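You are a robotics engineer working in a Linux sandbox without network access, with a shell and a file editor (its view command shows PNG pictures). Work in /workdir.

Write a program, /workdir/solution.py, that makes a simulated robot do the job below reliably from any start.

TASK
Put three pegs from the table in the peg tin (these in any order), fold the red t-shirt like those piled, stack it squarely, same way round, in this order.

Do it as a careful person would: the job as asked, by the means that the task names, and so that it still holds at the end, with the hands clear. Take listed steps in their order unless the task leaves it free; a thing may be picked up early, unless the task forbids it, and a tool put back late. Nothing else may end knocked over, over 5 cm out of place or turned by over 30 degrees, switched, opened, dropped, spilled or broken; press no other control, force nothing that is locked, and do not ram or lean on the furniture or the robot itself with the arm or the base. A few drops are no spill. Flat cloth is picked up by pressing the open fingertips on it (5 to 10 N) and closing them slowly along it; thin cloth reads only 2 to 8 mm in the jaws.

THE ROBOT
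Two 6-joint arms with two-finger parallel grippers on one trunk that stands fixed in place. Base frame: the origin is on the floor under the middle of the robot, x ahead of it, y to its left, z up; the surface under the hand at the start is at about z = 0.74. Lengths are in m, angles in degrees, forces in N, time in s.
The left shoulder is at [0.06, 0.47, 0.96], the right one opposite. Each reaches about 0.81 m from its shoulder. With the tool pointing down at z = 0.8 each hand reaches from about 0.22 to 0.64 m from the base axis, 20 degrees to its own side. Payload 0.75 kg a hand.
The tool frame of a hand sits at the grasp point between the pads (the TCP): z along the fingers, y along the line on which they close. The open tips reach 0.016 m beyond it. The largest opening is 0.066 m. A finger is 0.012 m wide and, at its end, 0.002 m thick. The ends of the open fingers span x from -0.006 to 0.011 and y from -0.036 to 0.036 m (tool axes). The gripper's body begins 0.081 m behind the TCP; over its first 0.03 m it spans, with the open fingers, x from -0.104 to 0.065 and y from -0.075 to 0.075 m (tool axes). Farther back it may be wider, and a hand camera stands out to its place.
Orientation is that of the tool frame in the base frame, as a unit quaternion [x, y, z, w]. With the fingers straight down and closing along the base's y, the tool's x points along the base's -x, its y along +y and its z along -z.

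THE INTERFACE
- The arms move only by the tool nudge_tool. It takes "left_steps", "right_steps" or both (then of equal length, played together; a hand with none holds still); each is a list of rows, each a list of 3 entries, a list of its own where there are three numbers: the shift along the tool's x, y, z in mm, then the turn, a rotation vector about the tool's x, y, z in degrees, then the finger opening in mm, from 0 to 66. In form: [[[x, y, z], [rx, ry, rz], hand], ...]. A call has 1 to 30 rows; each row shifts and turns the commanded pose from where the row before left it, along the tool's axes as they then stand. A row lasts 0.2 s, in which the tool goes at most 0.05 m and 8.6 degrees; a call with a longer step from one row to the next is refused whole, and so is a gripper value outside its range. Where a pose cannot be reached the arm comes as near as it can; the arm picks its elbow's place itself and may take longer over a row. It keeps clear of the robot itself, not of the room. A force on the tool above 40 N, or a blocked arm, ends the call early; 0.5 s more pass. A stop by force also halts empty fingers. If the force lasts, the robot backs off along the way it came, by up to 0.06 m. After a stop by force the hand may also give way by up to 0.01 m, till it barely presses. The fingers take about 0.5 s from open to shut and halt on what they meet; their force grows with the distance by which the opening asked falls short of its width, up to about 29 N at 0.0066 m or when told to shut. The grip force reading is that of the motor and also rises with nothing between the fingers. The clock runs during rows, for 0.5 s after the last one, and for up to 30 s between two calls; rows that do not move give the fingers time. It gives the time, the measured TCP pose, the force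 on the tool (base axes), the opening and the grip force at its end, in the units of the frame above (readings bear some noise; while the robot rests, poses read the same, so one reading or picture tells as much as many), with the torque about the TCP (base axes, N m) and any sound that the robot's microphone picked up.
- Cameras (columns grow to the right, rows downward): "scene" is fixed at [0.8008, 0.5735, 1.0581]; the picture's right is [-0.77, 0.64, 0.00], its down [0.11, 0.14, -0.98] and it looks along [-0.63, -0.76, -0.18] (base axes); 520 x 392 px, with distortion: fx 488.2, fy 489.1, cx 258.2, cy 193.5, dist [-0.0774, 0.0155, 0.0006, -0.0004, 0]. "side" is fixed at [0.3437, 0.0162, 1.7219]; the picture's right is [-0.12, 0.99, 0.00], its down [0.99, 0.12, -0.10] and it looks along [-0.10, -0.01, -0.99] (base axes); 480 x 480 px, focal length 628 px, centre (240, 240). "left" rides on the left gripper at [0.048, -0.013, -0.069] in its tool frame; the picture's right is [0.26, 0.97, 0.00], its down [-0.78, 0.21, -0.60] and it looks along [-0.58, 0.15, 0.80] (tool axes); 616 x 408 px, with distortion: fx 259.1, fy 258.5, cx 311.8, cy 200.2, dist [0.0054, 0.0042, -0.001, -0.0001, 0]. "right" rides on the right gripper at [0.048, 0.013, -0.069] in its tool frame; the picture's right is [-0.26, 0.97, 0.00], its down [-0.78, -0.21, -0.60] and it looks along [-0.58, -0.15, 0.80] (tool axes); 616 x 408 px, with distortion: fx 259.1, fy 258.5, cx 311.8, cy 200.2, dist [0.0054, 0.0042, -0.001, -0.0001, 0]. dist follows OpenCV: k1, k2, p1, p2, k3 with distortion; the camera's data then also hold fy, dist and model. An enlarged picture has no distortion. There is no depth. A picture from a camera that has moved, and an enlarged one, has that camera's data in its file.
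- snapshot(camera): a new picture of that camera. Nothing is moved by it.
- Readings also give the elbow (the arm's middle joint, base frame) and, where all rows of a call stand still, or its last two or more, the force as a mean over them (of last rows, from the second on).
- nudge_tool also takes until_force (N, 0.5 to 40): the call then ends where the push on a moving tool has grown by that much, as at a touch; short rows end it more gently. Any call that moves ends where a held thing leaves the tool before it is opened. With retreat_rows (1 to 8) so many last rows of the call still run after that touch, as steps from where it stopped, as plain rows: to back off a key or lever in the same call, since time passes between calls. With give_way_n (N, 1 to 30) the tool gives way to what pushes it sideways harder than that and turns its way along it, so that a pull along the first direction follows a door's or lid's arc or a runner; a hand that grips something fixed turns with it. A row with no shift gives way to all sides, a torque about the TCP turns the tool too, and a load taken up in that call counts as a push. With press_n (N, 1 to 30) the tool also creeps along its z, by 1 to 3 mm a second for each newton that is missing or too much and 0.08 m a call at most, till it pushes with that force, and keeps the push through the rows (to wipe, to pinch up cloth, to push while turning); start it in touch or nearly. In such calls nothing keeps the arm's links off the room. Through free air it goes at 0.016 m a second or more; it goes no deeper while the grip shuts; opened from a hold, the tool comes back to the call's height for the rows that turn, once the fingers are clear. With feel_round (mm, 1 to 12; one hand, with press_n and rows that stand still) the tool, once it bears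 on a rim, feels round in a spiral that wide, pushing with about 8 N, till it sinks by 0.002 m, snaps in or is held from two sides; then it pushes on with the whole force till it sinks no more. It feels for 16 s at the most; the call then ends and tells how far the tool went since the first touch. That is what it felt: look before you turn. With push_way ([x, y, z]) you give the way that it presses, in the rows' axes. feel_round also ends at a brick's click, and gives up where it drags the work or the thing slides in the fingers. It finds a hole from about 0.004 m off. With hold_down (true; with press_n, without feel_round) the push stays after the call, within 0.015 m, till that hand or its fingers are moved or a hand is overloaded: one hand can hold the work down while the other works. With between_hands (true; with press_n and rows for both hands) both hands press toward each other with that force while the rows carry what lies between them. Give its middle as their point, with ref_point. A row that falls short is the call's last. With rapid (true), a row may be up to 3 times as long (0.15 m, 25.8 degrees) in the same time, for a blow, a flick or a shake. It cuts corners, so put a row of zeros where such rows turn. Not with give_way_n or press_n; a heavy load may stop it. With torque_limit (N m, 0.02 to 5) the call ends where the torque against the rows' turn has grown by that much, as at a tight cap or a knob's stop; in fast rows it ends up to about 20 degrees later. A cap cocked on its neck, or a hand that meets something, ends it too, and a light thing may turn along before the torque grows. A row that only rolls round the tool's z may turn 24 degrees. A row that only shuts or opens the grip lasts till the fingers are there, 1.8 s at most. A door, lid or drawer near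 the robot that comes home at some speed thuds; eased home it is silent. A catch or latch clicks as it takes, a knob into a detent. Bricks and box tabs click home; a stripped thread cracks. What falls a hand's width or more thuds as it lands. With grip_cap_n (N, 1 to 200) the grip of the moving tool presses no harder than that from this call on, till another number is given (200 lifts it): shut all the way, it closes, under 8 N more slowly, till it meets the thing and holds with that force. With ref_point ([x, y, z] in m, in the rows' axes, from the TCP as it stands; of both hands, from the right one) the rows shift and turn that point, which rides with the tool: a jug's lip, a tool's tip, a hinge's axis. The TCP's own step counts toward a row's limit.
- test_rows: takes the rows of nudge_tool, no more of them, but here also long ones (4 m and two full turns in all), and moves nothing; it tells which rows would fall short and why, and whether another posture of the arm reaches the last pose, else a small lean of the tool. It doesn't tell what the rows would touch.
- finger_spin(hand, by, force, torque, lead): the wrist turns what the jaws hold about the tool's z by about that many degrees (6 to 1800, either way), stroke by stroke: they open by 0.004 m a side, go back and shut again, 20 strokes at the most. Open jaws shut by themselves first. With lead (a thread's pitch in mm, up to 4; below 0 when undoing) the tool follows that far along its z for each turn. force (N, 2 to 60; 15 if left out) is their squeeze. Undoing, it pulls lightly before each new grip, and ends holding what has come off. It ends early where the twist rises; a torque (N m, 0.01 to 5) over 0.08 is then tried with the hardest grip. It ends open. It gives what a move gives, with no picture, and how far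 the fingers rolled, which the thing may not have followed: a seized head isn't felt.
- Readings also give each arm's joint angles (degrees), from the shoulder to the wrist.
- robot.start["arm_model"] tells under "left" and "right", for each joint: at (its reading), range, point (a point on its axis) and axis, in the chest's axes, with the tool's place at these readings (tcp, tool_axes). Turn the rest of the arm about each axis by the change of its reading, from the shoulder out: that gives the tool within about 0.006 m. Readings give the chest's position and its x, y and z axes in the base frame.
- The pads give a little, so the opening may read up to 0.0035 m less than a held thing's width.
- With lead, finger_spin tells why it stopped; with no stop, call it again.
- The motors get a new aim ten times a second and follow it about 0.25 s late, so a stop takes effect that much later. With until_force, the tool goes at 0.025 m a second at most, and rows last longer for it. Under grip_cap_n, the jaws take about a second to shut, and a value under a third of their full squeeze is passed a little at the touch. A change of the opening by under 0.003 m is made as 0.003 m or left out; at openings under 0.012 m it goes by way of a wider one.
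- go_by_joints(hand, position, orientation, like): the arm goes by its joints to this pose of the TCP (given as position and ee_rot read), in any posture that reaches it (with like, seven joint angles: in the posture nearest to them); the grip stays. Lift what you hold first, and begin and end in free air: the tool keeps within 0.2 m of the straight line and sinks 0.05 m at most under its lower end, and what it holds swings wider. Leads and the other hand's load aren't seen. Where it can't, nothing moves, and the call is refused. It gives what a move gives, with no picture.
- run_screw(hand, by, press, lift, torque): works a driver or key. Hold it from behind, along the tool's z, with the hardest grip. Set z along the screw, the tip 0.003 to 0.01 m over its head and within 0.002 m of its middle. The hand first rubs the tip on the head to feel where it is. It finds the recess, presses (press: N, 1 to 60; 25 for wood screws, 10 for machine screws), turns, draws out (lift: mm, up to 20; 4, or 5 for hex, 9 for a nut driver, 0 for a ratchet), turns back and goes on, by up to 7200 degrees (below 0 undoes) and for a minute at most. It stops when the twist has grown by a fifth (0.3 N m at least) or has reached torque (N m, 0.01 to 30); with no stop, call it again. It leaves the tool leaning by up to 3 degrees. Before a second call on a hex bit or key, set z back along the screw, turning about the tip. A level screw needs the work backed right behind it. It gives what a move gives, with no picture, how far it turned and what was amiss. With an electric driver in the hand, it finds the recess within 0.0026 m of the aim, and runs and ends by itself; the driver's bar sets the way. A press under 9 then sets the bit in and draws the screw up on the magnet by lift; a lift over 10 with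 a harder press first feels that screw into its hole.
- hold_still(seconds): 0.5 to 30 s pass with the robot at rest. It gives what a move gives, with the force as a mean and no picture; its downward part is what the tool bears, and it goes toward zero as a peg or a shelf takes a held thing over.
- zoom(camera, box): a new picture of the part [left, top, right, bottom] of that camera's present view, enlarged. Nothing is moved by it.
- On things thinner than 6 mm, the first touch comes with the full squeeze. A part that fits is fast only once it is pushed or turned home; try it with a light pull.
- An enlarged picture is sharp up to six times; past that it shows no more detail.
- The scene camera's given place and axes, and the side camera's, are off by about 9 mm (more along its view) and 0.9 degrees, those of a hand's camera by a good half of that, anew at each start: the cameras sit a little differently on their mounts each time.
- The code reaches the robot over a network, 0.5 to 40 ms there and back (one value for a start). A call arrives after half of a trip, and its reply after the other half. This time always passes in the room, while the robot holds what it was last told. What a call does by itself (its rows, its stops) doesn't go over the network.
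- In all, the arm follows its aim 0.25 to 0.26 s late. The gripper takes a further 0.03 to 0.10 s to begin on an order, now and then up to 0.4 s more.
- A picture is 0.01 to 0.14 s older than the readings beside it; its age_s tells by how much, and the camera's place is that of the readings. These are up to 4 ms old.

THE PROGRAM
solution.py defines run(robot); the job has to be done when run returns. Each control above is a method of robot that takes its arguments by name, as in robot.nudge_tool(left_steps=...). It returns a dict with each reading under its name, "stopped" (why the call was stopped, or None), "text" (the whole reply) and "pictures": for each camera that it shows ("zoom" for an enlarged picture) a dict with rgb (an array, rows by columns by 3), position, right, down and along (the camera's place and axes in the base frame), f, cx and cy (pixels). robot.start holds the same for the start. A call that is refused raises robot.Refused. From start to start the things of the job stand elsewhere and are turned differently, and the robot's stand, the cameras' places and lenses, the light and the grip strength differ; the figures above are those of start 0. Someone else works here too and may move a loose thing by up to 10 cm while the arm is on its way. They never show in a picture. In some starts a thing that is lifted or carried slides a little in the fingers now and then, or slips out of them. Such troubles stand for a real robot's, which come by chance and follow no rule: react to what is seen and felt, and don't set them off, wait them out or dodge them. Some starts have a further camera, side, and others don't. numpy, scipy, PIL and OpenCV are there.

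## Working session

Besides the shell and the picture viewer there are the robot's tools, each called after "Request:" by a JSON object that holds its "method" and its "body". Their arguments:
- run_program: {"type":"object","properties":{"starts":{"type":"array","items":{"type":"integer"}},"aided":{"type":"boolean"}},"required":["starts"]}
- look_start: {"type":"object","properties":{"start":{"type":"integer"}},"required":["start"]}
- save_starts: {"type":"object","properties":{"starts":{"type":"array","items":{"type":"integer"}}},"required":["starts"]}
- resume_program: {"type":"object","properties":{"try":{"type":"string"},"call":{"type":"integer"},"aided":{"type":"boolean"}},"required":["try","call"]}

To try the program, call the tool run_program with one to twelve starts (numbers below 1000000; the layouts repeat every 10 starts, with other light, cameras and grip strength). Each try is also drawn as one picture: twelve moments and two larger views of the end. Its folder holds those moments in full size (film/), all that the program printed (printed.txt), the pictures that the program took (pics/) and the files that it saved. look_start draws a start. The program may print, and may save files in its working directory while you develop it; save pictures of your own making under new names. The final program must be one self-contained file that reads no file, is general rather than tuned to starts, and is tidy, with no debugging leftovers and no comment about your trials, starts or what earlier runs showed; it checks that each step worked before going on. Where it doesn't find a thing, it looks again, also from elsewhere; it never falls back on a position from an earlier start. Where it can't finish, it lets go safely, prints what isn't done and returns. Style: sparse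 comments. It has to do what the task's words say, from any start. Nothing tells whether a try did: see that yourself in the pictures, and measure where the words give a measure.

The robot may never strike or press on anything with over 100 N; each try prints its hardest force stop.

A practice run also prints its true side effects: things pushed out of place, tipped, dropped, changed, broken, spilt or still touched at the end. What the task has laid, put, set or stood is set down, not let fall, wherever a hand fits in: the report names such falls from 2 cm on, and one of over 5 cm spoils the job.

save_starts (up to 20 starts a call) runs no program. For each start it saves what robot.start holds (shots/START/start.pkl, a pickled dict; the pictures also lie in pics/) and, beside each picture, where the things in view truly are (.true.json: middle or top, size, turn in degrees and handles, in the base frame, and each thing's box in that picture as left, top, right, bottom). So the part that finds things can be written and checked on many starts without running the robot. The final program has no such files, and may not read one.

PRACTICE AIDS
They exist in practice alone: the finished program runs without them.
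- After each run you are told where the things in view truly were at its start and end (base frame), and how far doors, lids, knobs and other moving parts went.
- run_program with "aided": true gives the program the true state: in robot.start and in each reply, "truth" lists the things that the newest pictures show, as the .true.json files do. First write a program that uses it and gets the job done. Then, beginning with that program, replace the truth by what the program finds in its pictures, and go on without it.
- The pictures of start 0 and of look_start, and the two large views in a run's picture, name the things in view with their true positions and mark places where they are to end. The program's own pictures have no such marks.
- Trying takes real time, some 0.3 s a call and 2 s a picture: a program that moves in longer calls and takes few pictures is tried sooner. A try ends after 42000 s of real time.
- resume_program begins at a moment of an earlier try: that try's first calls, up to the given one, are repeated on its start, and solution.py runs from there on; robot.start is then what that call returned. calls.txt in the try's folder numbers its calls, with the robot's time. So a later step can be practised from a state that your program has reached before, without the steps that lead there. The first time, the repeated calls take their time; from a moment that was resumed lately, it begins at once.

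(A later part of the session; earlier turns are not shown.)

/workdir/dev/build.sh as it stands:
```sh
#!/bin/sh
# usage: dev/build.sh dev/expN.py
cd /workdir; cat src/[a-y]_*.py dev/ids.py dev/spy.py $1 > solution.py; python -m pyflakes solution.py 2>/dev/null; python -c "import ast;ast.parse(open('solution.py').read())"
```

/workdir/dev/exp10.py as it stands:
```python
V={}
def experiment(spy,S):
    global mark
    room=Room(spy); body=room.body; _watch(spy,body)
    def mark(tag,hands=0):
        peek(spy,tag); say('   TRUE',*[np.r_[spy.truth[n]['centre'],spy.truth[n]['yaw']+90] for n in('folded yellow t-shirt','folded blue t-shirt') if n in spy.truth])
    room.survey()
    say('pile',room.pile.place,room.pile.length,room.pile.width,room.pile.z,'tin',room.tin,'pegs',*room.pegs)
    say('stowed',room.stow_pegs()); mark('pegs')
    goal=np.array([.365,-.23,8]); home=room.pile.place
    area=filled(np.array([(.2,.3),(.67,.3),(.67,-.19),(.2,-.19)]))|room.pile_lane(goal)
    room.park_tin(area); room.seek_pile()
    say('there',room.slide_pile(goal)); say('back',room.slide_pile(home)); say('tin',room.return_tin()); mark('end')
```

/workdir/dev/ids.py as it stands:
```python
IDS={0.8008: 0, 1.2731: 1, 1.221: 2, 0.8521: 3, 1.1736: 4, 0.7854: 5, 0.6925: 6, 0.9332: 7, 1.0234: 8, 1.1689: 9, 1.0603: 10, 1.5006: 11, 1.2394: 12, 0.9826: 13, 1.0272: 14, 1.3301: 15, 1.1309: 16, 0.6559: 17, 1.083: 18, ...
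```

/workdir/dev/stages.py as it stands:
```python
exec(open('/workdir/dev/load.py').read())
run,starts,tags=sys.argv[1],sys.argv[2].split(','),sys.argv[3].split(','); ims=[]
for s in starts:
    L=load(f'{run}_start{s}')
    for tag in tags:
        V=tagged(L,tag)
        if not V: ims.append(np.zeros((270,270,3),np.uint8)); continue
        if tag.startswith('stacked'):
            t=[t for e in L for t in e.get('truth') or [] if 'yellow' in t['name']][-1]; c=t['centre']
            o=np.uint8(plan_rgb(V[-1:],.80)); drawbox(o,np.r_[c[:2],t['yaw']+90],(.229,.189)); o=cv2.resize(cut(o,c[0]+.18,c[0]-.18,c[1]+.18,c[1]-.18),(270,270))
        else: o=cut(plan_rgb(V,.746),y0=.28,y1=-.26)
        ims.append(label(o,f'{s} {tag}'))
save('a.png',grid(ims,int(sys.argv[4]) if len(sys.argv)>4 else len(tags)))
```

```bash
cd /workdir; cat dev/fake.py dev/exp9.py; ls runs/009_start0 runs/009_start0/film
```

```text
# dry run of solution.py against a kinematic stub with drawn pictures (catches typos and reach problems)
import json,os,importlib.util,time
exec(open('/workdir/dev/load.py').read())
def tips(p,R): return p+R@TIP
class Fake:
    class Refused(Exception): pass
    def __init__(s,k,slip=()):
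        s.start=pickle.load(open(f'/workdir/shots/{k}/start.pkl','rb')); s.slip=slip; s.takes=0
        T={(t['name'],tuple(t['centre'])):t for f in sorted(glob.glob(f'/workdir/shots/{k}/pics/*.true.json')) for t in json.load(open(f))['things'] if 'centre' in t}
        get=lambda n:[np.r_[t['centre'][:2],t.get('yaw',0)] for t in T.values() if t['name']==n]
        s.pegs=get('peg'); s.tin=get('peg tin')[0]; s.pile=get('folded yellow t-shirt')[0]+[0,0,90]
        t=[t for t in T.values() if t['name']=='red t-shirt'][0]; oc=np.array(t['own_corners'])[:,:2]; c=np.array(t['centre'][:2])
        s.cloth=SPOTS[filled(cv2.convexHull(np.float32([oc[1],oc[0]+.35*(oc[0]-c),c+.09*unit(2*c-oc[0]-oc[1]),oc[2]]))[:,0])]; s.cz=TABLE+.004
        s.o=dict(s.start); s.arm={h:Arm(h,s.start) for h in HANDS}; s.held={}; s.g={h:66 for h in HANDS}
        s.P={h:(np.array(s.o[h+'_position']),Rotation.from_quat(s.o[h+'_ee_rot']).as_matrix()) for h in HANDS}
        s.mount={}
        for h in HANDS:
            p=s.start['pictures'][h]; t,R=s.P[h]; s.mount[h]=(R.T@(p['position']-t),R.T@np.array([p['right'],p['down'],p['along']]).T)
        rng=np.random.default_rng(k); s.wood=np.exp(blur(rng.normal(size=(ROWS,COLUMNS)),2)*.6)[...,None]*[170,158,137.]
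        s.wood[(SPOTS[...,0]<.18)|(SPOTS[...,1]>.34)]=(60,60,60)
        s.pics=dict(s.start['pictures']); s.start['pictures']=dict(s.pics,**{h:s.snapshot(h)['pictures'][h] for h in HANDS})
    def snapshot(s,camera):
        if camera not in HANDS: return {'pictures':{camera:s.pics[camera]},'text':'','stopped':None}
        t,R=s.P[camera]; p=dict(s.pics[camera]); C=t+R@s.mount[camera][0]; A=R@s.mount[camera][1]
        K=np.array([[p['f'],0,p['cx']],[0,p['fy'],p['cy']],[0,0,1]]); im=np.full((408,616,3),60,np.float32)
        def put(col,mask,z):
            H=np.array([[0,-CELL,CORNER[0]],[-CELL,0,CORNER[1]],[0,0,z]]); H[:,2]-=C
            mask=mask&(SPOTS@A[:2,2]>C@A[:,2]-z*A[2,2]+.02)
            m=cv2.warpPerspective(np.float32(mask),K@A.T@H,(616,408))[...,None]
            if np.ndim(col)==3: col=cv2.warpPerspective(np.float32(col),K@A.T@H,(616,408))
            im[:]=im*(1-m)+m*col
        box=lambda p,l,w,r=0: box_depth(to_thing(p,SPOTS),l,w,r)
        put(s.wood,np.ones((ROWS,COLUMNS),bool),TABLE); d=box(s.tin,.138,.108,.012)
        put((170,175,175),d>0,TABLE+.004)
        for z in(.008,.016): put((40,90,200),np.any([box(q,.08,.017)>0 for q in s.pegs],0),TABLE+z)
        for z in(.01,.02,.03): put((170,175,175),(d>0)&(d<.008),TABLE+z)
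        put((230,235,235),(d>0)&(d<.004),TABLE+.04)
        m=box(s.pile,.229,.189)>0; put((40,90,200),m,TABLE+.012)
        put((200,180,80),m,TABLE+.034); put((160,144,64),m&(abs(norm(SPOTS-to_table(s.pile,[.12,0]))-.05)<.002),TABLE+.04)
        m=np.zeros((ROWS,COLUMNS),bool); i=np.clip(np.rint(cell(s.cloth)).astype(int),0,[ROWS-1,COLUMNS-1]); m[i[:,0],i[:,1]]=1
        put((190,80,80),grow(grow(m,2),-2),s.cz)
        real=s.pics[camera]['rgb']; f=largest(grow(real.mean(2)<70,-4)&(np.arange(616)<300))|largest(grow(real.mean(2)<70,-4)&(np.arange(616)>320)); f[:110]=0; im[f]=30
        p.update(rgb=np.uint8(im.clip(0,255)),position=C.tolist(),right=A[:,0].tolist(),down=A[:,1].tolist(),along=A[:,2].tolist(),dist=[0.]*5)
        return {'pictures':{camera:p},'text':'','stopped':None}
    def bad(s,h,p,R):
        a=s.arm[h]; return not a.reaches(a.true_pose(p,R),-.002) or (tips(p,R)[2]<.8 and (p-.081*R[:,2])[0]<.225)
    def test_rows(s,**k):
        for h in HANDS:
            p,R=s.P[h]
            for d,r,g in k.get(h+'_steps',[]):
                p=p+R@d/1000; R=R@spin(np.radians(r))
                if s.bad(h,p,R): return {'text':'would fall short'}
        return {'text':'every row is in reach'}
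    def hold_still(s,seconds): return s.o
    def nudge_tool(s,**k):
        hs=[h for h in HANDS if h+'_steps' in k]; n=len(k[hs[0]+'_steps']); assert 0<n<=30; text=''; m=3 if k.get('rapid') else 1
        for i in range(n):
            for h in hs:
                d,r,g=k[h+'_steps'][i]; p,R=s.P[h]
                assert norm(d)<=50*m and norm(r)<=8.6*m and 0<=g<=66,(d,r,g)
                p=p+R@d/1000; R=R@spin(np.radians(r))
                if s.bad(h,p,R): text='out of reach'; print('  REACH',h,s.arm[h].true_pose(p,R).round(3)); continue
                s.P[h]=p,R; t=tips(p,R); yaw=s.arm[h].true_pose(p,R)[3]; H=s.held.get(h)
                if t[2]<TABLE+.03 and g>60 and box_depth(to_thing(s.pile,t[:2]),.229,.189)>-.014:
                    if getattr(s,'push',None) is None: s.push=(h,to_thing([*t[:2],yaw],s.pile[:2]),s.pile[2]-yaw,to_thing(s.pile,s.cloth))
                    s.pile=np.r_[to_table([*t[:2],yaw],s.push[1]),yaw+s.push[2]]
                    if s.cz>TABLE+.04: s.cloth=to_table(s.pile,s.push[3])
                    s.last=t
                elif getattr(s,'push',None) and s.push[0]==h and t[2]>TABLE+.03: s.push=None
                if g==0 and s.g[h]>0:
                    for j,q in enumerate(s.pegs):
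                        if norm(q[:2]-t[:2])<.015 and t[2]<TABLE+.02: s.held[h]=dict(kind='peg',j=j,yaw=yaw-q[2],w=.0147)
                    if h not in s.held and abs(box_depth(to_thing(s.tin,t[:2]),.138,.108))<.012 and t[2]<TABLE+.04: s.held[h]=dict(kind='tin',off=s.tin[:2]-t[:2],w=.002)
                    if h not in s.held and norm(s.cloth-t[:2]).min()<.015 and t[2]<s.cz+.02:
                        s.takes+=1
                        if s.takes not in s.slip: s.held[h]=dict(kind='cloth',at=t[:2],top=0,w=.003,yaw=yaw)
                elif H and g>0:
                    del s.held[h]
                    if H['kind']=='peg': s.pegs[H['j']]=np.r_[t[:2],yaw-H['yaw']]
                    if H['kind']=='tin': s.tin[:2]=t[:2]+H['off']
                    if H['kind']=='cloth':
                        mv=t[:2]-H['at']
                        if H['top']>1.11:
                            if h=='left': s.cloth=SPOTS[filled(to_table([t[0]+.388,t[1]-.147,-2],SHIRT))]
                        elif H['top']>1.0:
                            q=to_thing([*H['at'],H['yaw']-90],s.cloth)*[1,-1]; s.cloth=to_table([*t[:2],yaw+90],q); s.cz=TABLE+.055
                        elif norm(mv)>.02:
                            e=(s.cloth-(t[:2]+H['at'])/2)@unit(mv); f=(e<0)&(norm(s.cloth-H['at'])<.24); s.cloth[f]-=2*e[f,None]*unit(mv)
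                elif H and H['kind']=='cloth': H['top']=max(H['top'],t[2])
                s.g[h]=g
            if text: break
        o=dict(s.o,text=text,stopped=None,t=round(s.o['t']+.5+.2*n,1),pictures={})
        for h in HANDS:
            p,R=s.P[h]; o[h+'_position']=(p+[0,0,max(TABLE-tips(p,R)[2],0)]).tolist(); o[h+'_ee_rot']=Rotation.from_matrix(R).as_quat().tolist()
            o[h+'_gripper_width']=max(s.g[h]/1000,s.held.get(h,{}).get('w',0))
        s.o=o; return o
for k in sys.argv[1].split(','):
    os.system(f'rm -rf /workdir/runs/fake{k}; mkdir /workdir/runs/fake{k}'); os.chdir(f'/workdir/runs/fake{k}')
    sp=importlib.util.spec_from_file_location('s','/workdir/solution.py'); m=importlib.util.module_from_spec(sp); sp.loader.exec_module(m)
    r=Fake(int(k),[int(x) for x in sys.argv[2:]]); t0=time.time(); m.run(r)
    q=to_thing(r.pile,r.cloth); print(k,'sim',r.o['t'],'real',round(time.time()-t0),'cloth',q.min(0).round(3),q.max(0).round(3),'pegs in',sum(box_depth(to_thing(r.tin,p[:2]),.13,.1)>0 for p in r.pegs))
V={}
def experiment(spy,S):
    global mark
    base=dict(drop=.045,again=0,two=1,tilt=10,creep=.8,bite=.028,drag=.03,far=.68,press=7)
    V.update(base); V.update({0:{},1:dict(tilt=42,two=0),2:dict(drop=0,again=1,tilt=25),3:dict(drop=.03,tilt=42,creep=0),
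      4:dict(drop=.06,two=0,bite=.035,drag=.06),5:dict(drop=0,again=1,tilt=42,bite=.035),6:dict(tilt=25,far=.71,press=10,drag=.06),
      7:dict(two=0,creep=0,tilt=25,press=10),8:dict(drop=.06,again=1,tilt=10,drag=0),9:dict(far=.71,tilt=42,drag=.06,press=5),10:dict(drop=.03,two=0,tilt=25,drag=.09),11:dict(again=1,tilt=42,creep=.4,far=.64)}[S])
    say(V)
    room=Room(spy); body=room.body; _watch(spy,body)
    def mark(tag,hands=0):
        if hands: spy.snapshot(camera='left'); _LOG[-1]['tag']=tag
        peek(spy,tag)
    body.move(leg(grip=dict.fromkeys(HANDS,0),rows=2),leg(rows=2))
    room.survey()
    say('pile',room.pile.place,room.pile.length,room.pile.width,room.pile.z,'tin',room.tin,'pegs',*room.pegs)
    say('stowed',room.stow_pegs()); peek(spy,'pegs')
    f=Folder(room); say('middle',f.middle)
    room.park_tin(f.area()); peek(spy,'parked')
    def see(tag,**kw):
        n=len(_LOG); c=f.see(**kw)
        for e in _LOG[n:]: e['tag']=tag
        peek(spy,tag); return c
    def heap():
        for _ in range(3):
            n=len(_LOG); c=f.see_heap()
            for e in _LOG[n:]: e['tag']='heap'
            k=c.corners(); k=k[np.argsort(k[:,0])[:2]]; k=k[np.argsort(-k[:,1])]; m=c.points.mean(0); say('corners',k)
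            V['travel']=TABLE+.14
            ok=f.spread({'left':k[0]+.014*unit(m-k[0]),'right':k[1]+.02*unit(m-k[1])},.295,{'left':0,'right':V['drop']})
            V['travel']=TABLE+.08
            if ok: return True
    if not heap(): return
    two=dict(stops=((.27,1.07,-8),(.43,1.04,-5)))
    c=see('spread',**two); f.place=f.locate(c); u,v=SHIRT_POINTS.T
    if V['again']:
        a=way(f.place[2]); g={}
        for h in HANDS:
            o=SIDE[h]*way(f.place[2]+90); g[h]=c.tip(o-1.3*a)+.015*unit(a-o)
        t={h:to_thing(f.place,p) for h,p in g.items()}; say('again',t)
        lo=min(t[h][0] for h in HANDS)
        f.spread(g,t['left'][1]-t['right'][1]+.015,{h:t[h][0]-lo for h in HANDS})
        c=see('spread2',**two); f.place=f.locate(c)
    if c.cover(f.place,abs(v)<.1)<.9 or abs(f.place[2])>35: say('not flat'); return
    say('side',f.fold_side(c,-1,.01)); c=see('side1',**two)
    new=c.fit(f.place,(v>-.07)); say('refit',f.place,new)
    old=c.fit(f.place,(u>-.07)&(v>-.08)&(v<.13)); say('collar',old)
    say('side',f.fold_side(c,1,.014)); c=see('side2',**two)
    say('collar',c.fit(f.place,(u>-.05)&(abs(v)<.08)))
    say('hem',f.fold_hem(c)); c=see('hem',z=TABLE+.01,level=.7,**two)
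    say('stack',f.stack(c))
    n=len(_LOG); p=room.pile.place
    for turn in (0,50): room.look_from({'right':room.lookout('right',p,turn),'left':room.stand_by(p)})
    room.look_from({'right':pose(p[:2]+[.02,.02],TABLE+.31,0,-18)})
    for e in _LOG[n:]: e['tag']='stacked'
    peek(spy,'stacked')
runs/009_start0:
calls.txt
film
film.png
log.pkl
log.txt
pics
printed.txt
solution.py

runs/009_start0/film:
00_0s.png
01_35s.png
02_53s.png
03_77s.png
04_94s.png
05_109s.png
06_127s.png
07_154s.png
08_189s.png
09_216s.png
10_233s.png
11_248s.png
```

```bash
cd /workdir; cat dev/show.py; python dev/stages.py 009 0,2,5,11 heap,spread,side1,side2,hem 5 && cp tmp/a.png tmp/b.png; cat runs/009_start0/printed.txt | tail -5; sed -n 1,400p runs/009_start0/log.txt | grep -n "PEEK" | cut -c1-700
```

```text
def classes(v):
    o=np.dstack([np.exp(v.grey)*.5]*3)
    for m,c in((v.wood,(90,130,150)),(v.tin,(255,255,255)),(v.red,(0,0,255)),(v.blue,(255,0,0)),(v.yellow,(0,255,255)),(~v.clear,(60,0,60))): o[m]=c
    return np.uint8(o)
def plan_view(V,z=TABLE+.01):
    o=np.zeros((ROWS,COLUMNS,3))
    for n,c in(('wood',(90,130,150)),('tin',(255,255,255)),('red',(0,0,255)),('blue',(255,0,0)),('yellow',(0,255,255))):
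        o+=share(V,n,z)[0][...,None]*c
    return np.uint8(np.clip(o,0,255))
def draw(o,xy,c=(0,255,0),closed=True):
    p=np.int32(np.rint(cell(np.atleast_2d(xy))[:,::-1]))
    if len(p)==1: cv2.circle(o,tuple(p[0].tolist()),3,c,1)
    else: cv2.polylines(o,[p],closed,c,1)
def drawbox(o,place,size,c=(0,255,0)): draw(o,to_table(place,np.array([[1,1],[1,-1],[-1,-1],[-1,1]])*np.array(size[:2])/2),c)
def grid(ims,n):
    h=max(i.shape[0] for i in ims); w=max(i.shape[1] for i in ims); ims=[np.pad(i,((0,h-i.shape[0]),(0,w-i.shape[1]),(0,0))) for i in ims]
    ims+=[ims[0]*0]*(-len(ims)%n); return np.vstack([np.hstack(ims[i:i+n]) for i in range(0,len(ims),n)])
def label(o,t): o=np.ascontiguousarray(o); cv2.putText(o,str(t),(3,14),0,.5,(0,255,0),1); return o
82:   PEEK pegs {'centre': [0.431, 0.148, 0.773], 'top_z': 0.843, 'own_corners': [[0.406, 0.057, 0.742], [0.33, 0.216, 0.745], [0.404, 0.212, 0.741], [0.44, 0.129, 0.741]], 'lies_open': 0.18, 'neck': [0.426, 0.215, 0.742]}
100:   PEEK parked {'centre': [0.431, 0.148, 0.773], 'top_z': 0.843, 'own_corners': [[0.406, 0.057, 0.742], [0.33, 0.216, 0.745], [0.404, 0.212, 0.741], [0.44, 0.129, 0.741]], 'lies_open': 0.18, 'neck': [0.426, 0.215, 0.742]}
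124:   PEEK lifted {'centre': [0.47, -0.004, 1.053], 'top_z': 1.22, 'own_corners': [[0.446, -0.142, 1.146], [0.44, 0.134, 1.186], [0.416, 0.146, 0.959], [0.502, -0.178, 0.923]], 'lies_open': 0.14, 'neck': [0.46, 0.021, 0.873]}
140:   PEEK spread {'centre': [0.441, -0.009, 0.747], 'top_z': 0.78, 'own_corners': [[0.304, -0.156, 0.742], [0.307, 0.103, 0.741], [0.479, 0.146, 0.741], [0.569, -0.215, 0.751]], 'lies_open': 0.79, 'neck': [0.629, 0.03, 0.742]}
168:   PEEK side1 {'centre': [0.432, 0.032, 0.751], 'top_z': 0.779, 'own_corners': [[0.304, -0.052, 0.742], [0.306, 0.098, 0.741], [0.473, 0.144, 0.741], [0.539, 0.038, 0.747]], 'lies_open': 0.54, 'neck': [0.607, 0.068, 0.75]}
197:   PEEK side2 {'centre': [0.43, 0.0, 0.752], 'top_z': 0.779, 'own_corners': [[0.307, -0.085, 0.742], [0.312, 0.045, 0.741], [0.506, 0.098, 0.743], [0.524, 0.023, 0.748]], 'lies_open': 0.47, 'neck': [0.601, 0.054, 0.752]}
234:   PEEK hem {'centre': [0.477, 0.005, 0.758], 'top_z': 0.811, 'own_corners': [[0.475, -0.074, 0.768], [0.43, 0.058, 0.76], [0.506, 0.102, 0.741], [0.526, 0.023, 0.748]], 'lies_open': 0.31, 'neck': [0.601, 0.054, 0.75]}
244:   PEEK gripped {'centre': [0.475, 0.009, 0.756], 'top_z': 0.804, 'own_corners': [[0.467, -0.069, 0.772], [0.426, 0.061, 0.761], [0.506, 0.107, 0.741], [0.522, 0.023, 0.749]], 'lies_open': 0.3, 'neck': [0.598, 0.053, 0.753]}
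248:   PEEK hanging {'centre': [0.49, 0.009, 0.914], 'top_z': 1.056, 'own_corners': [[0.504, -0.047, 0.936], [0.484, 0.063, 0.988], [0.409, 0.031, 0.801], [0.47, -0.002, 0.745]], 'lies_open': 0.14, 'neck': [0.556, 0.05, 0.806]}
251:   PEEK turned {'centre': [0.527, -0.427, 0.956], 'top_z': 1.109, 'own_corners': [[0.52, -0.379, 0.992], [0.53, -0.491, 1.016], [0.59, -0.473, 0.827], [0.547, -0.379, 0.792]], 'lies_open': 0.11, 'neck': [0.478, -0.452, 0.84]}
254:   PEEK laid {'centre': [0.384, -0.441, 0.798], 'top_z': 0.855, 'own_corners': [[0.35, -0.363, 0.81], [0.323, -0.514, 0.799], [0.503, -0.549, 0.757], [0.53, -0.399, 0.776]], 'lies_open': 0.31, 'neck': [0.499, -0.442, 0.772]}
268:   PEEK stacked {'centre': [0.381, -0.441, 0.794], 'top_z': 0.833, 'own_corners': [[0.337, -0.35, 0.813], [0.321, -0.514, 0.799], [0.501, -0.548, 0.753], [0.529, -0.4, 0.775]], 'lies_open': 0.35, 'neck': [0.498, -0.442, 0.773]}
```

View /workdir/start0/pics/000_side.png

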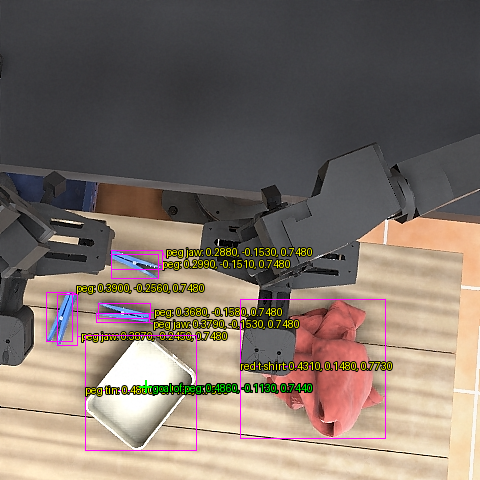

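View /workdir/start0/pics/000_scene.png

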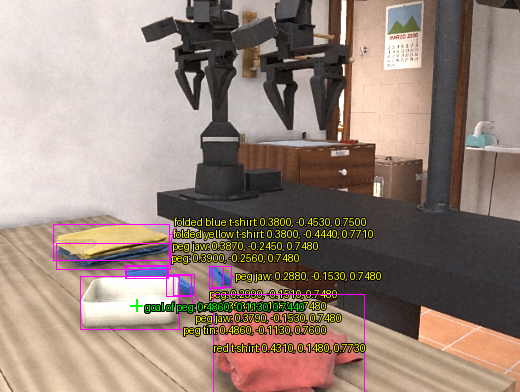

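View /workdir/tmp/b.png

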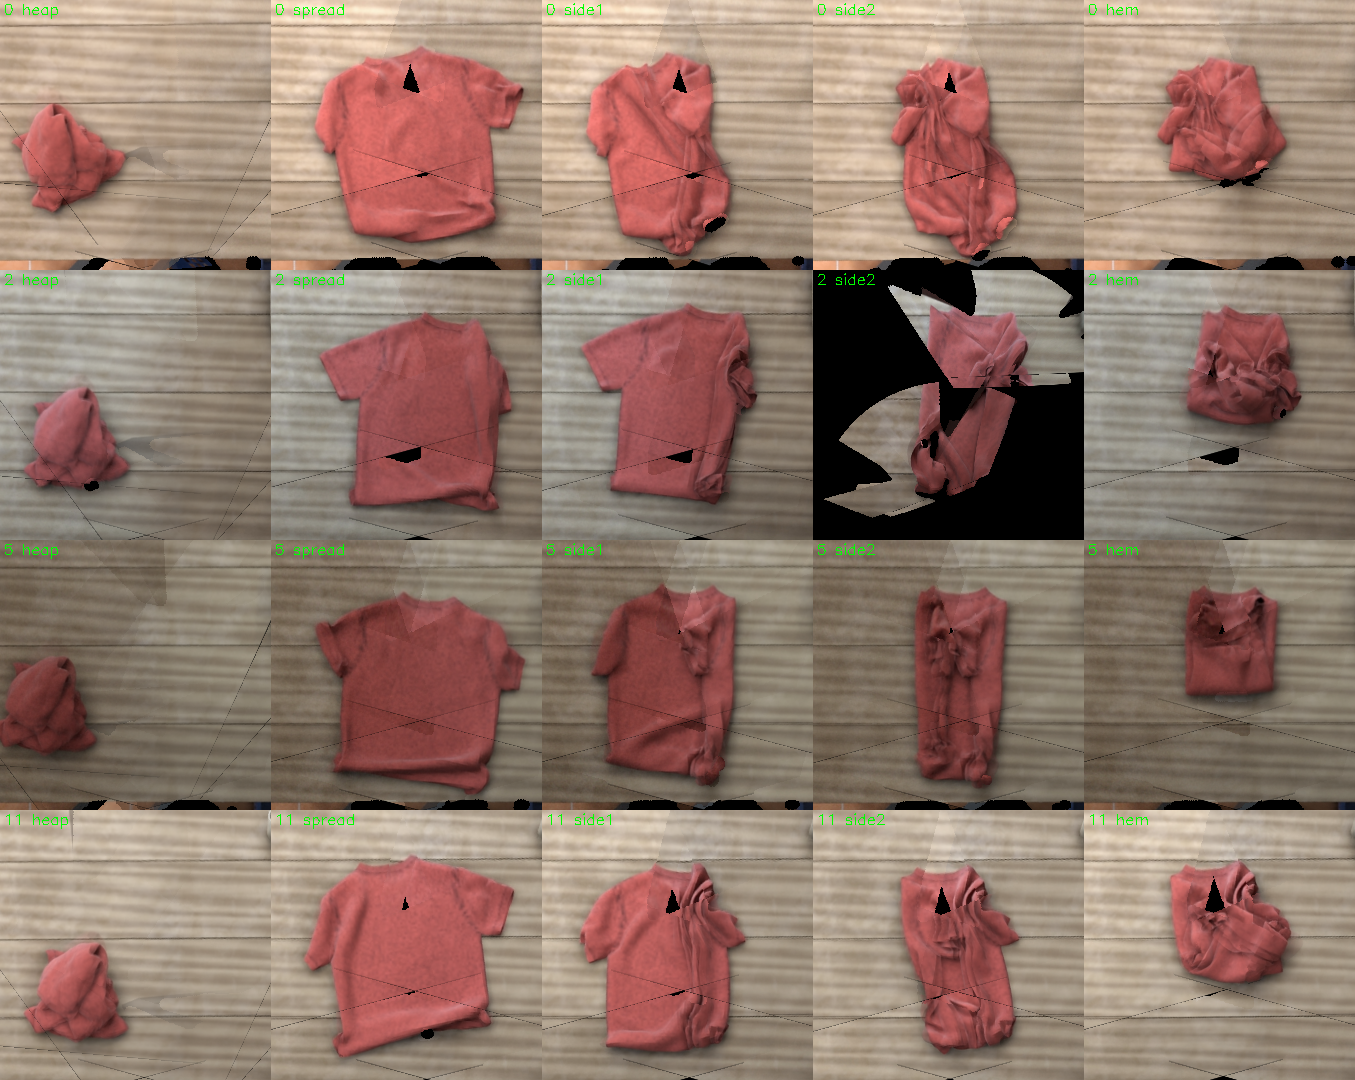

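```bash
cd /workdir; dev/build.sh dev/exp10.py
```

```text
(no output)
```

Request:
{"method": "run_program", "body": {"starts": [0,2,4,6,9], "aided": true}}

```text
start 0: the program ran to its end; ended at 152 s after 119 calls; force stops 0; side effects: none; picture: runs/010_start0/film.png
truly, at the start (base frame, m): peg middle [0.299, -0.151, 0.748], turned 75.0 degrees; peg tin top [0.486, -0.113, 0.744], turned 148.0 degrees; peg middle [0.39, -0.256, 0.748], turned -13.0 degrees; peg middle [0.368, -0.158, 0.748], turned -94.0 degrees; red t-shirt middle [0.431, 0.148, 0.773], its own corners (two of the hem, then the upper outer ends) [[0.406, 0.057, 0.742], [0.33, 0.216, 0.745], [0.404, 0.212, 0.741], [0.44, 0.129, 0.741]], the middle of its top edge [0.426, 0.215, 0.742], 18% lying open; peg jaw middle [0.288, -0.153, 0.748], turned to -0.0 degrees (shut 0.0, open 17.0); peg jaw middle [0.379, -0.153, 0.748], turned to -0.0 degrees (shut 0.0, open 17.0); peg jaw middle [0.387, -0.245, 0.748], turned to -0.0 degrees (shut 0.0, open 17.0); peg tin middle [0.486, -0.113, 0.76], turned 148.0 degrees; folded yellow t-shirt middle [0.38, -0.444, 0.771], turned -89.0 degrees; folded blue t-shirt middle [0.38, -0.453, 0.75], turned -92.0 degrees
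truly, at the end (base frame, m): peg middle [0.499, -0.102, 0.752], turned 134.0 degrees; peg tin top [0.484, -0.119, 0.744], turned 147.0 degrees; peg middle [0.467, -0.128, 0.752], turned -49.0 degrees; peg middle [0.48, -0.099, 0.768], turned -53.0 degrees; red t-shirt middle [0.431, 0.148, 0.773], its own corners (two of the hem, then the upper outer ends) [[0.406, 0.057, 0.742], [0.33, 0.216, 0.745], [0.404, 0.212, 0.741], [0.44, 0.129, 0.741]], the middle of its top edge [0.426, 0.215, 0.742], 18% lying open; peg jaw middle [0.485, -0.089, 0.766], turned to -0.0 degrees (shut 0.0, open 17.0); peg jaw middle [0.472, -0.117, 0.752], turned to -0.0 degrees (shut 0.0, open 17.0); peg tin middle [0.484, -0.119, 0.76], turned 147.0 degrees; peg jaw middle [0.495, -0.113, 0.752], turned to -0.0 degrees (shut 0.0, open 17.0); folded yellow t-shirt middle [0.387, -0.437, 0.771], turned -90.0 degrees; folded blue t-shirt middle [0.388, -0.44, 0.75], turned -91.0 degrees
truly, parts that move: peg jaw turns from 0 (shut) to 17 (open) degrees: -0 at the start, -0 to -0 on the way, -0 at the end; peg jaw turns from 0 (shut) to 17 (open) degrees: -0 at the start, -0 to -0 on the way, -0 at the end; peg jaw turns from 0 (shut) to 17 (open) degrees: -0 at the start, -0 to -0 on the way, -0 at the end; peg jaw turns from 0 (shut) to 17 (open) degrees: -0 at the start, -0 to -0 on the way, -0 at the end; peg jaw turns from 0 (shut) to 17 (open) degrees: -0 at the start, -0 to -0 on the way, -0 at the end; peg jaw turns from 0 (shut) to 17 (open) degrees: -0 at the start, -0 to -0 on the way, -0 at the end; peg jaw turns from 0 (shut) to 17 (open) degrees: -0 at the start, -0 to -0 on the way, -0 at the end; peg jaw turns from 0 (shut) to 17 (open) degrees: -0 at the start, -0 to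 -0 on the way, -0 at the end

start 2: the program ran to its end; ended at 269 s after 218 calls; force stops 0; side effects: none; picture: runs/010_start2/film.png
truly, at the start (base frame, m): peg middle [0.258, -0.195, 0.748], turned -74.0 degrees; peg tin top [0.666, -0.174, 0.744], turned -2.0 degrees; peg middle [0.321, -0.187, 0.748], turned -62.0 degrees; peg middle [0.326, -0.266, 0.748], turned -165.0 degrees; red t-shirt middle [0.389, 0.129, 0.773], its own corners (two of the hem, then the upper outer ends) [[0.326, 0.058, 0.742], [0.329, 0.235, 0.745], [0.393, 0.198, 0.741], [0.389, 0.108, 0.741]], the middle of its top edge [0.415, 0.191, 0.742], 18% lying open; peg jaw middle [0.327, -0.177, 0.748], turned to -0.0 degrees (shut 0.0, open 17.0); peg jaw middle [0.267, -0.187, 0.748], turned to -0.0 degrees (shut 0.0, open 17.0); folded yellow t-shirt middle [0.374, -0.487, 0.771], turned -63.0 degrees; peg jaw middle [0.334, -0.275, 0.748], turned to -0.0 degrees (shut 0.0, open 17.0); folded blue t-shirt middle [0.377, -0.499, 0.75], turned -66.0 degrees; peg tin middle [0.666, -0.174, 0.76], turned -2.0 degrees
truly, at the end (base frame, m): peg middle [0.645, -0.194, 0.752], turned -167.0 degrees; peg tin top [0.664, -0.176, 0.744], turned -2.0 degrees; peg middle [0.661, -0.146, 0.752], turned -163.0 degrees; peg middle [0.656, -0.176, 0.747], turned -167.0 degrees; red t-shirt middle [0.389, 0.129, 0.773], its own corners (two of the hem, then the upper outer ends) [[0.326, 0.058, 0.742], [0.329, 0.235, 0.745], [0.393, 0.198, 0.741], [0.389, 0.108, 0.741]], the middle of its top edge [0.415, 0.191, 0.742], 18% lying open; peg jaw middle [0.652, -0.202, 0.752], turned to -0.0 degrees (shut 0.0, open 17.0); peg jaw middle [0.661, -0.175,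 0.757], turned to -0.0 degrees (shut 0.0, open 17.0); peg tin middle [0.664, -0.176, 0.76], turned -2.0 degrees; peg jaw middle [0.669, -0.155, 0.752], turned to -0.0 degrees (shut 0.0, open 17.0); folded yellow t-shirt middle [0.374, -0.48, 0.771], turned -64.0 degrees; folded blue t-shirt middle [0.375, -0.482, 0.75], turned -65.0 degrees
truly, parts that move: peg jaw turns from 0 (shut) to 17 (open) degrees: -0 at the start, -0 to -0 on the way, -0 at the end; peg jaw turns from 0 (shut) to 17 (open) degrees: -0 at the start, -0 to -0 on the way, -0 at the end; peg jaw turns from 0 (shut) to 17 (open) degrees: -0 at the start, -0 to -0 on the way, -0 at the end; peg jaw turns from 0 (shut) to 17 (open) degrees: -0 at the start, -0 to -0 on the way, -0 at the end; peg jaw turns from 0 (shut) to 17 (open) degrees: -0 at the start, -0 to -0 on the way, -0 at the end; peg jaw turns from 0 (shut) to 17 (open) degrees: -0 at the start, -0 to -0 on the way, -0 at the end; peg jaw turns from 0 (shut) to 17 (open) degrees: -0 at the start, -0 to -0 on the way, -0 at the end; peg jaw turns from 0 (shut) to 17 (open) degrees: -0 at the start, -0 to -0 on the way, -0 at the end

start 4: the program ran to its end; ended at 172 s after 147 calls; force stops 0; side effects: tee pile was pushed out of place; picture: runs/010_start4/film.png
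truly, at the start (base frame, m): peg middle [0.351, -0.191, 0.748], turned -176.0 degrees; peg tin top [0.724, -0.215, 0.744], turned -2.0 degrees; peg middle [0.332, -0.124, 0.748], turned -69.0 degrees; peg middle [0.277, -0.194, 0.748], turned -89.0 degrees; red t-shirt middle [0.451, 0.157, 0.773], its own corners (two of the hem, then the upper outer ends) [[0.434, 0.064, 0.742], [0.344, 0.216, 0.745], [0.419, 0.218, 0.741], [0.462, 0.138, 0.741]], the middle of its top edge [0.44, 0.223, 0.742], 18% lying open; folded yellow t-shirt middle [0.49, -0.375, 0.771], turned -103.0 degrees; folded blue t-shirt middle [0.486, -0.385, 0.75], turned -106.0 degrees; peg jaw middle [0.357, -0.201, 0.748], turned to -0.0 degrees (shut 0.0, open 17.0); peg jaw middle [0.34, -0.116, 0.748], turned to -0.0 degrees (shut 0.0, open 17.0); peg jaw middle [0.287, -0.189, 0.748], turned to -0.0 degrees (shut 0.0, open 17.0); peg tin middle [0.724, -0.215, 0.76], turned -2.0 degrees
truly, at the end (base frame, m): peg middle [0.703, -0.233, 0.752], turned 180.0 degrees; peg tin top [0.724, -0.214, 0.744], turned -3.0 degrees; peg middle [0.71, -0.194, 0.752], turned -168.0 degrees; peg middle [0.73, -0.22, 0.747], turned 180.0 degrees; red t-shirt middle [0.451, 0.157, 0.773], its own corners (two of the hem, then the upper outer ends) [[0.434, 0.064, 0.742], [0.344, 0.216, 0.745], [0.419, 0.218, 0.741], [0.462, 0.138, 0.741]], the middle of its top edge [0.44, 0.223, 0.742], 18% lying open; folded yellow t-shirt middle [0.558, -0.367, 0.771], turned -116.0 degrees; folded blue t-shirt middle [0.556, -0.363, 0.75], turned -116.0 degrees; peg jaw middle [0.708, -0.243, 0.752], turned to -0.0 degrees (shut 0.0, open 17.0); peg jaw middle [0.717, -0.203, 0.752], turned to -0.0 degrees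 (shut 0.0, open 17.0); peg tin middle [0.724, -0.214, 0.76], turned -3.0 degrees; peg jaw middle [0.735, -0.22, 0.757], turned to -0.0 degrees (shut 0.0, open 17.0)
truly, parts that move: peg jaw turns from 0 (shut) to 17 (open) degrees: -0 at the start, -0 to -0 on the way, -0 at the end; peg jaw turns from 0 (shut) to 17 (open) degrees: -0 at the start, -0 to -0 on the way, -0 at the end; peg jaw turns from 0 (shut) to 17 (open) degrees: -0 at the start, -0 to -0 on the way, -0 at the end; peg jaw turns from 0 (shut) to 17 (open) degrees: -0 at the start, -0 to -0 on the way, -0 at the end; peg jaw turns from 0 (shut) to 17 (open) degrees: -0 at the start, -0 to -0 on the way, -0 at the end; peg jaw turns from 0 (shut) to 17 (open) degrees: -0 at the start, -0 to -0 on the way, -0 at the end; peg jaw turns from 0 (shut) to 17 (open) degrees: -0 at the start, -0 to -0 on the way, -0 at the end; peg jaw turns from 0 (shut) to 17 (open) degrees: -0 at the start, -0 to -0 on the way, -0 at the end

start 6: the program ran to its end; ended at 251 s after 287 calls; force stops 0; side effects: none; picture: runs/010_start6/film.png
truly, at the start (base frame, m): peg middle [0.325, -0.361, 0.748], turned -162.0 degrees; peg tin top [0.614, -0.096, 0.744], turned 93.0 degrees; peg middle [0.327, -0.242, 0.748], turned 58.0 degrees; peg middle [0.392, -0.249, 0.748], turned -69.0 degrees; red t-shirt middle [0.356, 0.101, 0.773], its own corners (two of the hem, then the upper outer ends) [[0.311, 0.018, 0.742], [0.274, 0.191, 0.745], [0.345, 0.169, 0.741], [0.361, 0.08, 0.741]], the middle of its top edge [0.368, 0.168, 0.742], 18% lying open; peg jaw middle [0.399, -0.241, 0.748], turned to -0.0 degrees (shut 0.0, open 17.0); peg jaw middle [0.315, -0.241, 0.748],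 turned to -0.0 degrees (shut 0.0, open 17.0); peg jaw middle [0.333, -0.369, 0.748], turned to -0.0 degrees (shut 0.0, open 17.0); peg tin middle [0.614, -0.096, 0.76], turned 93.0 degrees; folded yellow t-shirt middle [0.462, -0.544, 0.771], turned -81.0 degrees; folded blue t-shirt middle [0.464, -0.546, 0.75], turned -84.0 degrees
truly, at the end (base frame, m): peg middle [0.615, -0.116, 0.752], turned -132.0 degrees; peg tin top [0.62, -0.097, 0.744], turned 93.0 degrees; peg middle [0.623, -0.082, 0.752], turned 45.0 degrees; peg middle [0.619, -0.114, 0.768], turned -131.0 degrees; red t-shirt middle [0.356, 0.101, 0.773], its own corners (two of the hem, then the upper outer ends) [[0.311, 0.018, 0.742], [0.274, 0.191, 0.745], [0.345, 0.169, 0.741], [0.361, 0.08, 0.741]], the middle of its top edge [0.368, 0.168, 0.742], 18% lying open; peg jaw middle [0.631, -0.117, 0.768], turned to -0.0 degrees (shut 0.0, open 17.0); peg jaw middle [0.626, -0.119, 0.752], turned to -0.0 degrees (shut 0.0, open 17.0); peg tin middle [0.62, -0.097, 0.76], turned 93.0 degrees; peg jaw middle [0.612, -0.079, 0.752], turned to -0.0 degrees (shut 0.0, open 17.0); folded yellow t-shirt middle [0.467, -0.54, 0.771], turned -80.0 degrees; folded blue t-shirt middle [0.47, -0.536, 0.75], turned -82.0 degrees
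truly, parts that move: peg jaw turns from 0 (shut) to 17 (open) degrees: -0 at the start, -0 to -0 on the way, -0 at the end; peg jaw turns from 0 (shut) to 17 (open) degrees: -0 at the start, -0 to -0 on the way, -0 at the end; peg jaw turns from 0 (shut) to 17 (open) degrees: -0 at the start, -0 to -0 on the way, -0 at the end; peg jaw turns from 0 (shut) to 17 (open) degrees: -0 at the start, -0 to -0 on the way, -0 at the end; peg jaw turns from 0 (shut) to 17 (open) degrees: -0 at the start, -0 to -0 on the way, -0 at the end; peg jaw turns from 0 (shut) to 17 (open) degrees: -0 at the start, -0 to -0 on the way, -0 at the end; peg jaw turns from 0 (shut) to 17 (open) degrees: -0 at the start, -0 to -0 on the way, -0 at the end; peg jaw turns from 0 (shut) to 17 (open) degrees: -0 at the start, -0 to -0 on the way, -0 at the end

start 9: the program ran to its end; ended at 144 s after 119 calls; force stops 0; side effects: none; picture: runs/010_start9/film.png
truly, at the start (base frame, m): peg middle [0.327, -0.089, 0.748], turned -74.0 degrees; peg tin top [0.663, -0.11, 0.744], turned -9.0 degrees; peg middle [0.291, -0.192, 0.748], turned 178.0 degrees; peg middle [0.262, -0.116, 0.748], turned -90.0 degrees; red t-shirt middle [0.348, 0.241, 0.773], its own corners (two of the hem, then the upper outer ends) [[0.323, 0.15, 0.742], [0.247, 0.31, 0.745], [0.322, 0.305, 0.741], [0.357, 0.222, 0.741]], the middle of its top edge [0.344, 0.308, 0.742], 18% lying open; peg jaw middle [0.296, -0.202, 0.748], turned to -0.0 degrees (shut 0.0, open 17.0); folded yellow t-shirt middle [0.383, -0.341, 0.771], turned -74.0 degrees; peg jaw middle [0.335, -0.081, 0.748], turned to -0.0 degrees (shut 0.0, open 17.0); folded blue t-shirt middle [0.385, -0.344, 0.75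], turned -76.0 degrees; peg jaw middle [0.272, -0.111, 0.748], turned to -0.0 degrees (shut 0.0, open 17.0); peg tin middle [0.663, -0.11, 0.76], turned -9.0 degrees
truly, at the end (base frame, m): peg middle [0.641, -0.1, 0.752], turned -143.0 degrees; peg tin top [0.664, -0.108, 0.744], turned -9.0 degrees; peg middle [0.679, -0.107, 0.752], turned -148.0 degrees; peg middle [0.643, -0.097, 0.768], turned -144.0 degrees; red t-shirt middle [0.348, 0.241, 0.773], its own corners (two of the hem, then the upper outer ends) [[0.323, 0.15, 0.742], [0.247, 0.31, 0.745], [0.322, 0.305, 0.741], [0.357, 0.222, 0.741]], the middle of its top edge [0.344, 0.308, 0.742], 18% lying open; folded yellow t-shirt middle [0.39, -0.332, 0.771], turned -75.0 degrees; peg jaw middle [0.653, -0.102, 0.768], turned to -0.0 degrees (shut 0.0, open 17.0); peg jaw middle [0.651, -0.105, 0.752], turned to -0.0 degrees (shut 0.0, open 17.0); folded blue t-shirt middle [0.392, -0.331, 0.75], turned -76.0 degrees; peg tin middle [0.664, -0.108, 0.76], turned -9.0 degrees; peg jaw middle [0.689, -0.113, 0.752], turned to -0.0 degrees (shut 0.0, open 17.0)
truly, parts that move: peg jaw turns from 0 (shut) to 17 (open) degrees: -0 at the start, -0 to -0 on the way, -0 at the end; peg jaw turns from 0 (shut) to 17 (open) degrees: -0 at the start, -0 to -0 on the way, -0 at the end; peg jaw turns from 0 (shut) to 17 (open) degrees: -0 at the start, -0 to -0 on the way, -0 at the end; peg jaw turns from 0 (shut) to 17 (open) degrees: -0 at the start, -0 to -0 on the way, -0 at the end; peg jaw turns from 0 (shut) to 17 (open) degrees: -0 at the start, -0 to -0 on the way, -0 at the end; peg jaw turns from 0 (shut) to 17 (open) degrees: -0 at the start, -0 to -0 on the way, -0 at the end; peg jaw turns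 from 0 (shut) to 17 (open) degrees: -0 at the start, -0 to -0 on the way, -0 at the end; peg jaw turns from 0 (shut) to 17 (open) degrees: -0 at the start, -0 to -0 on the way, -0 at the end
```

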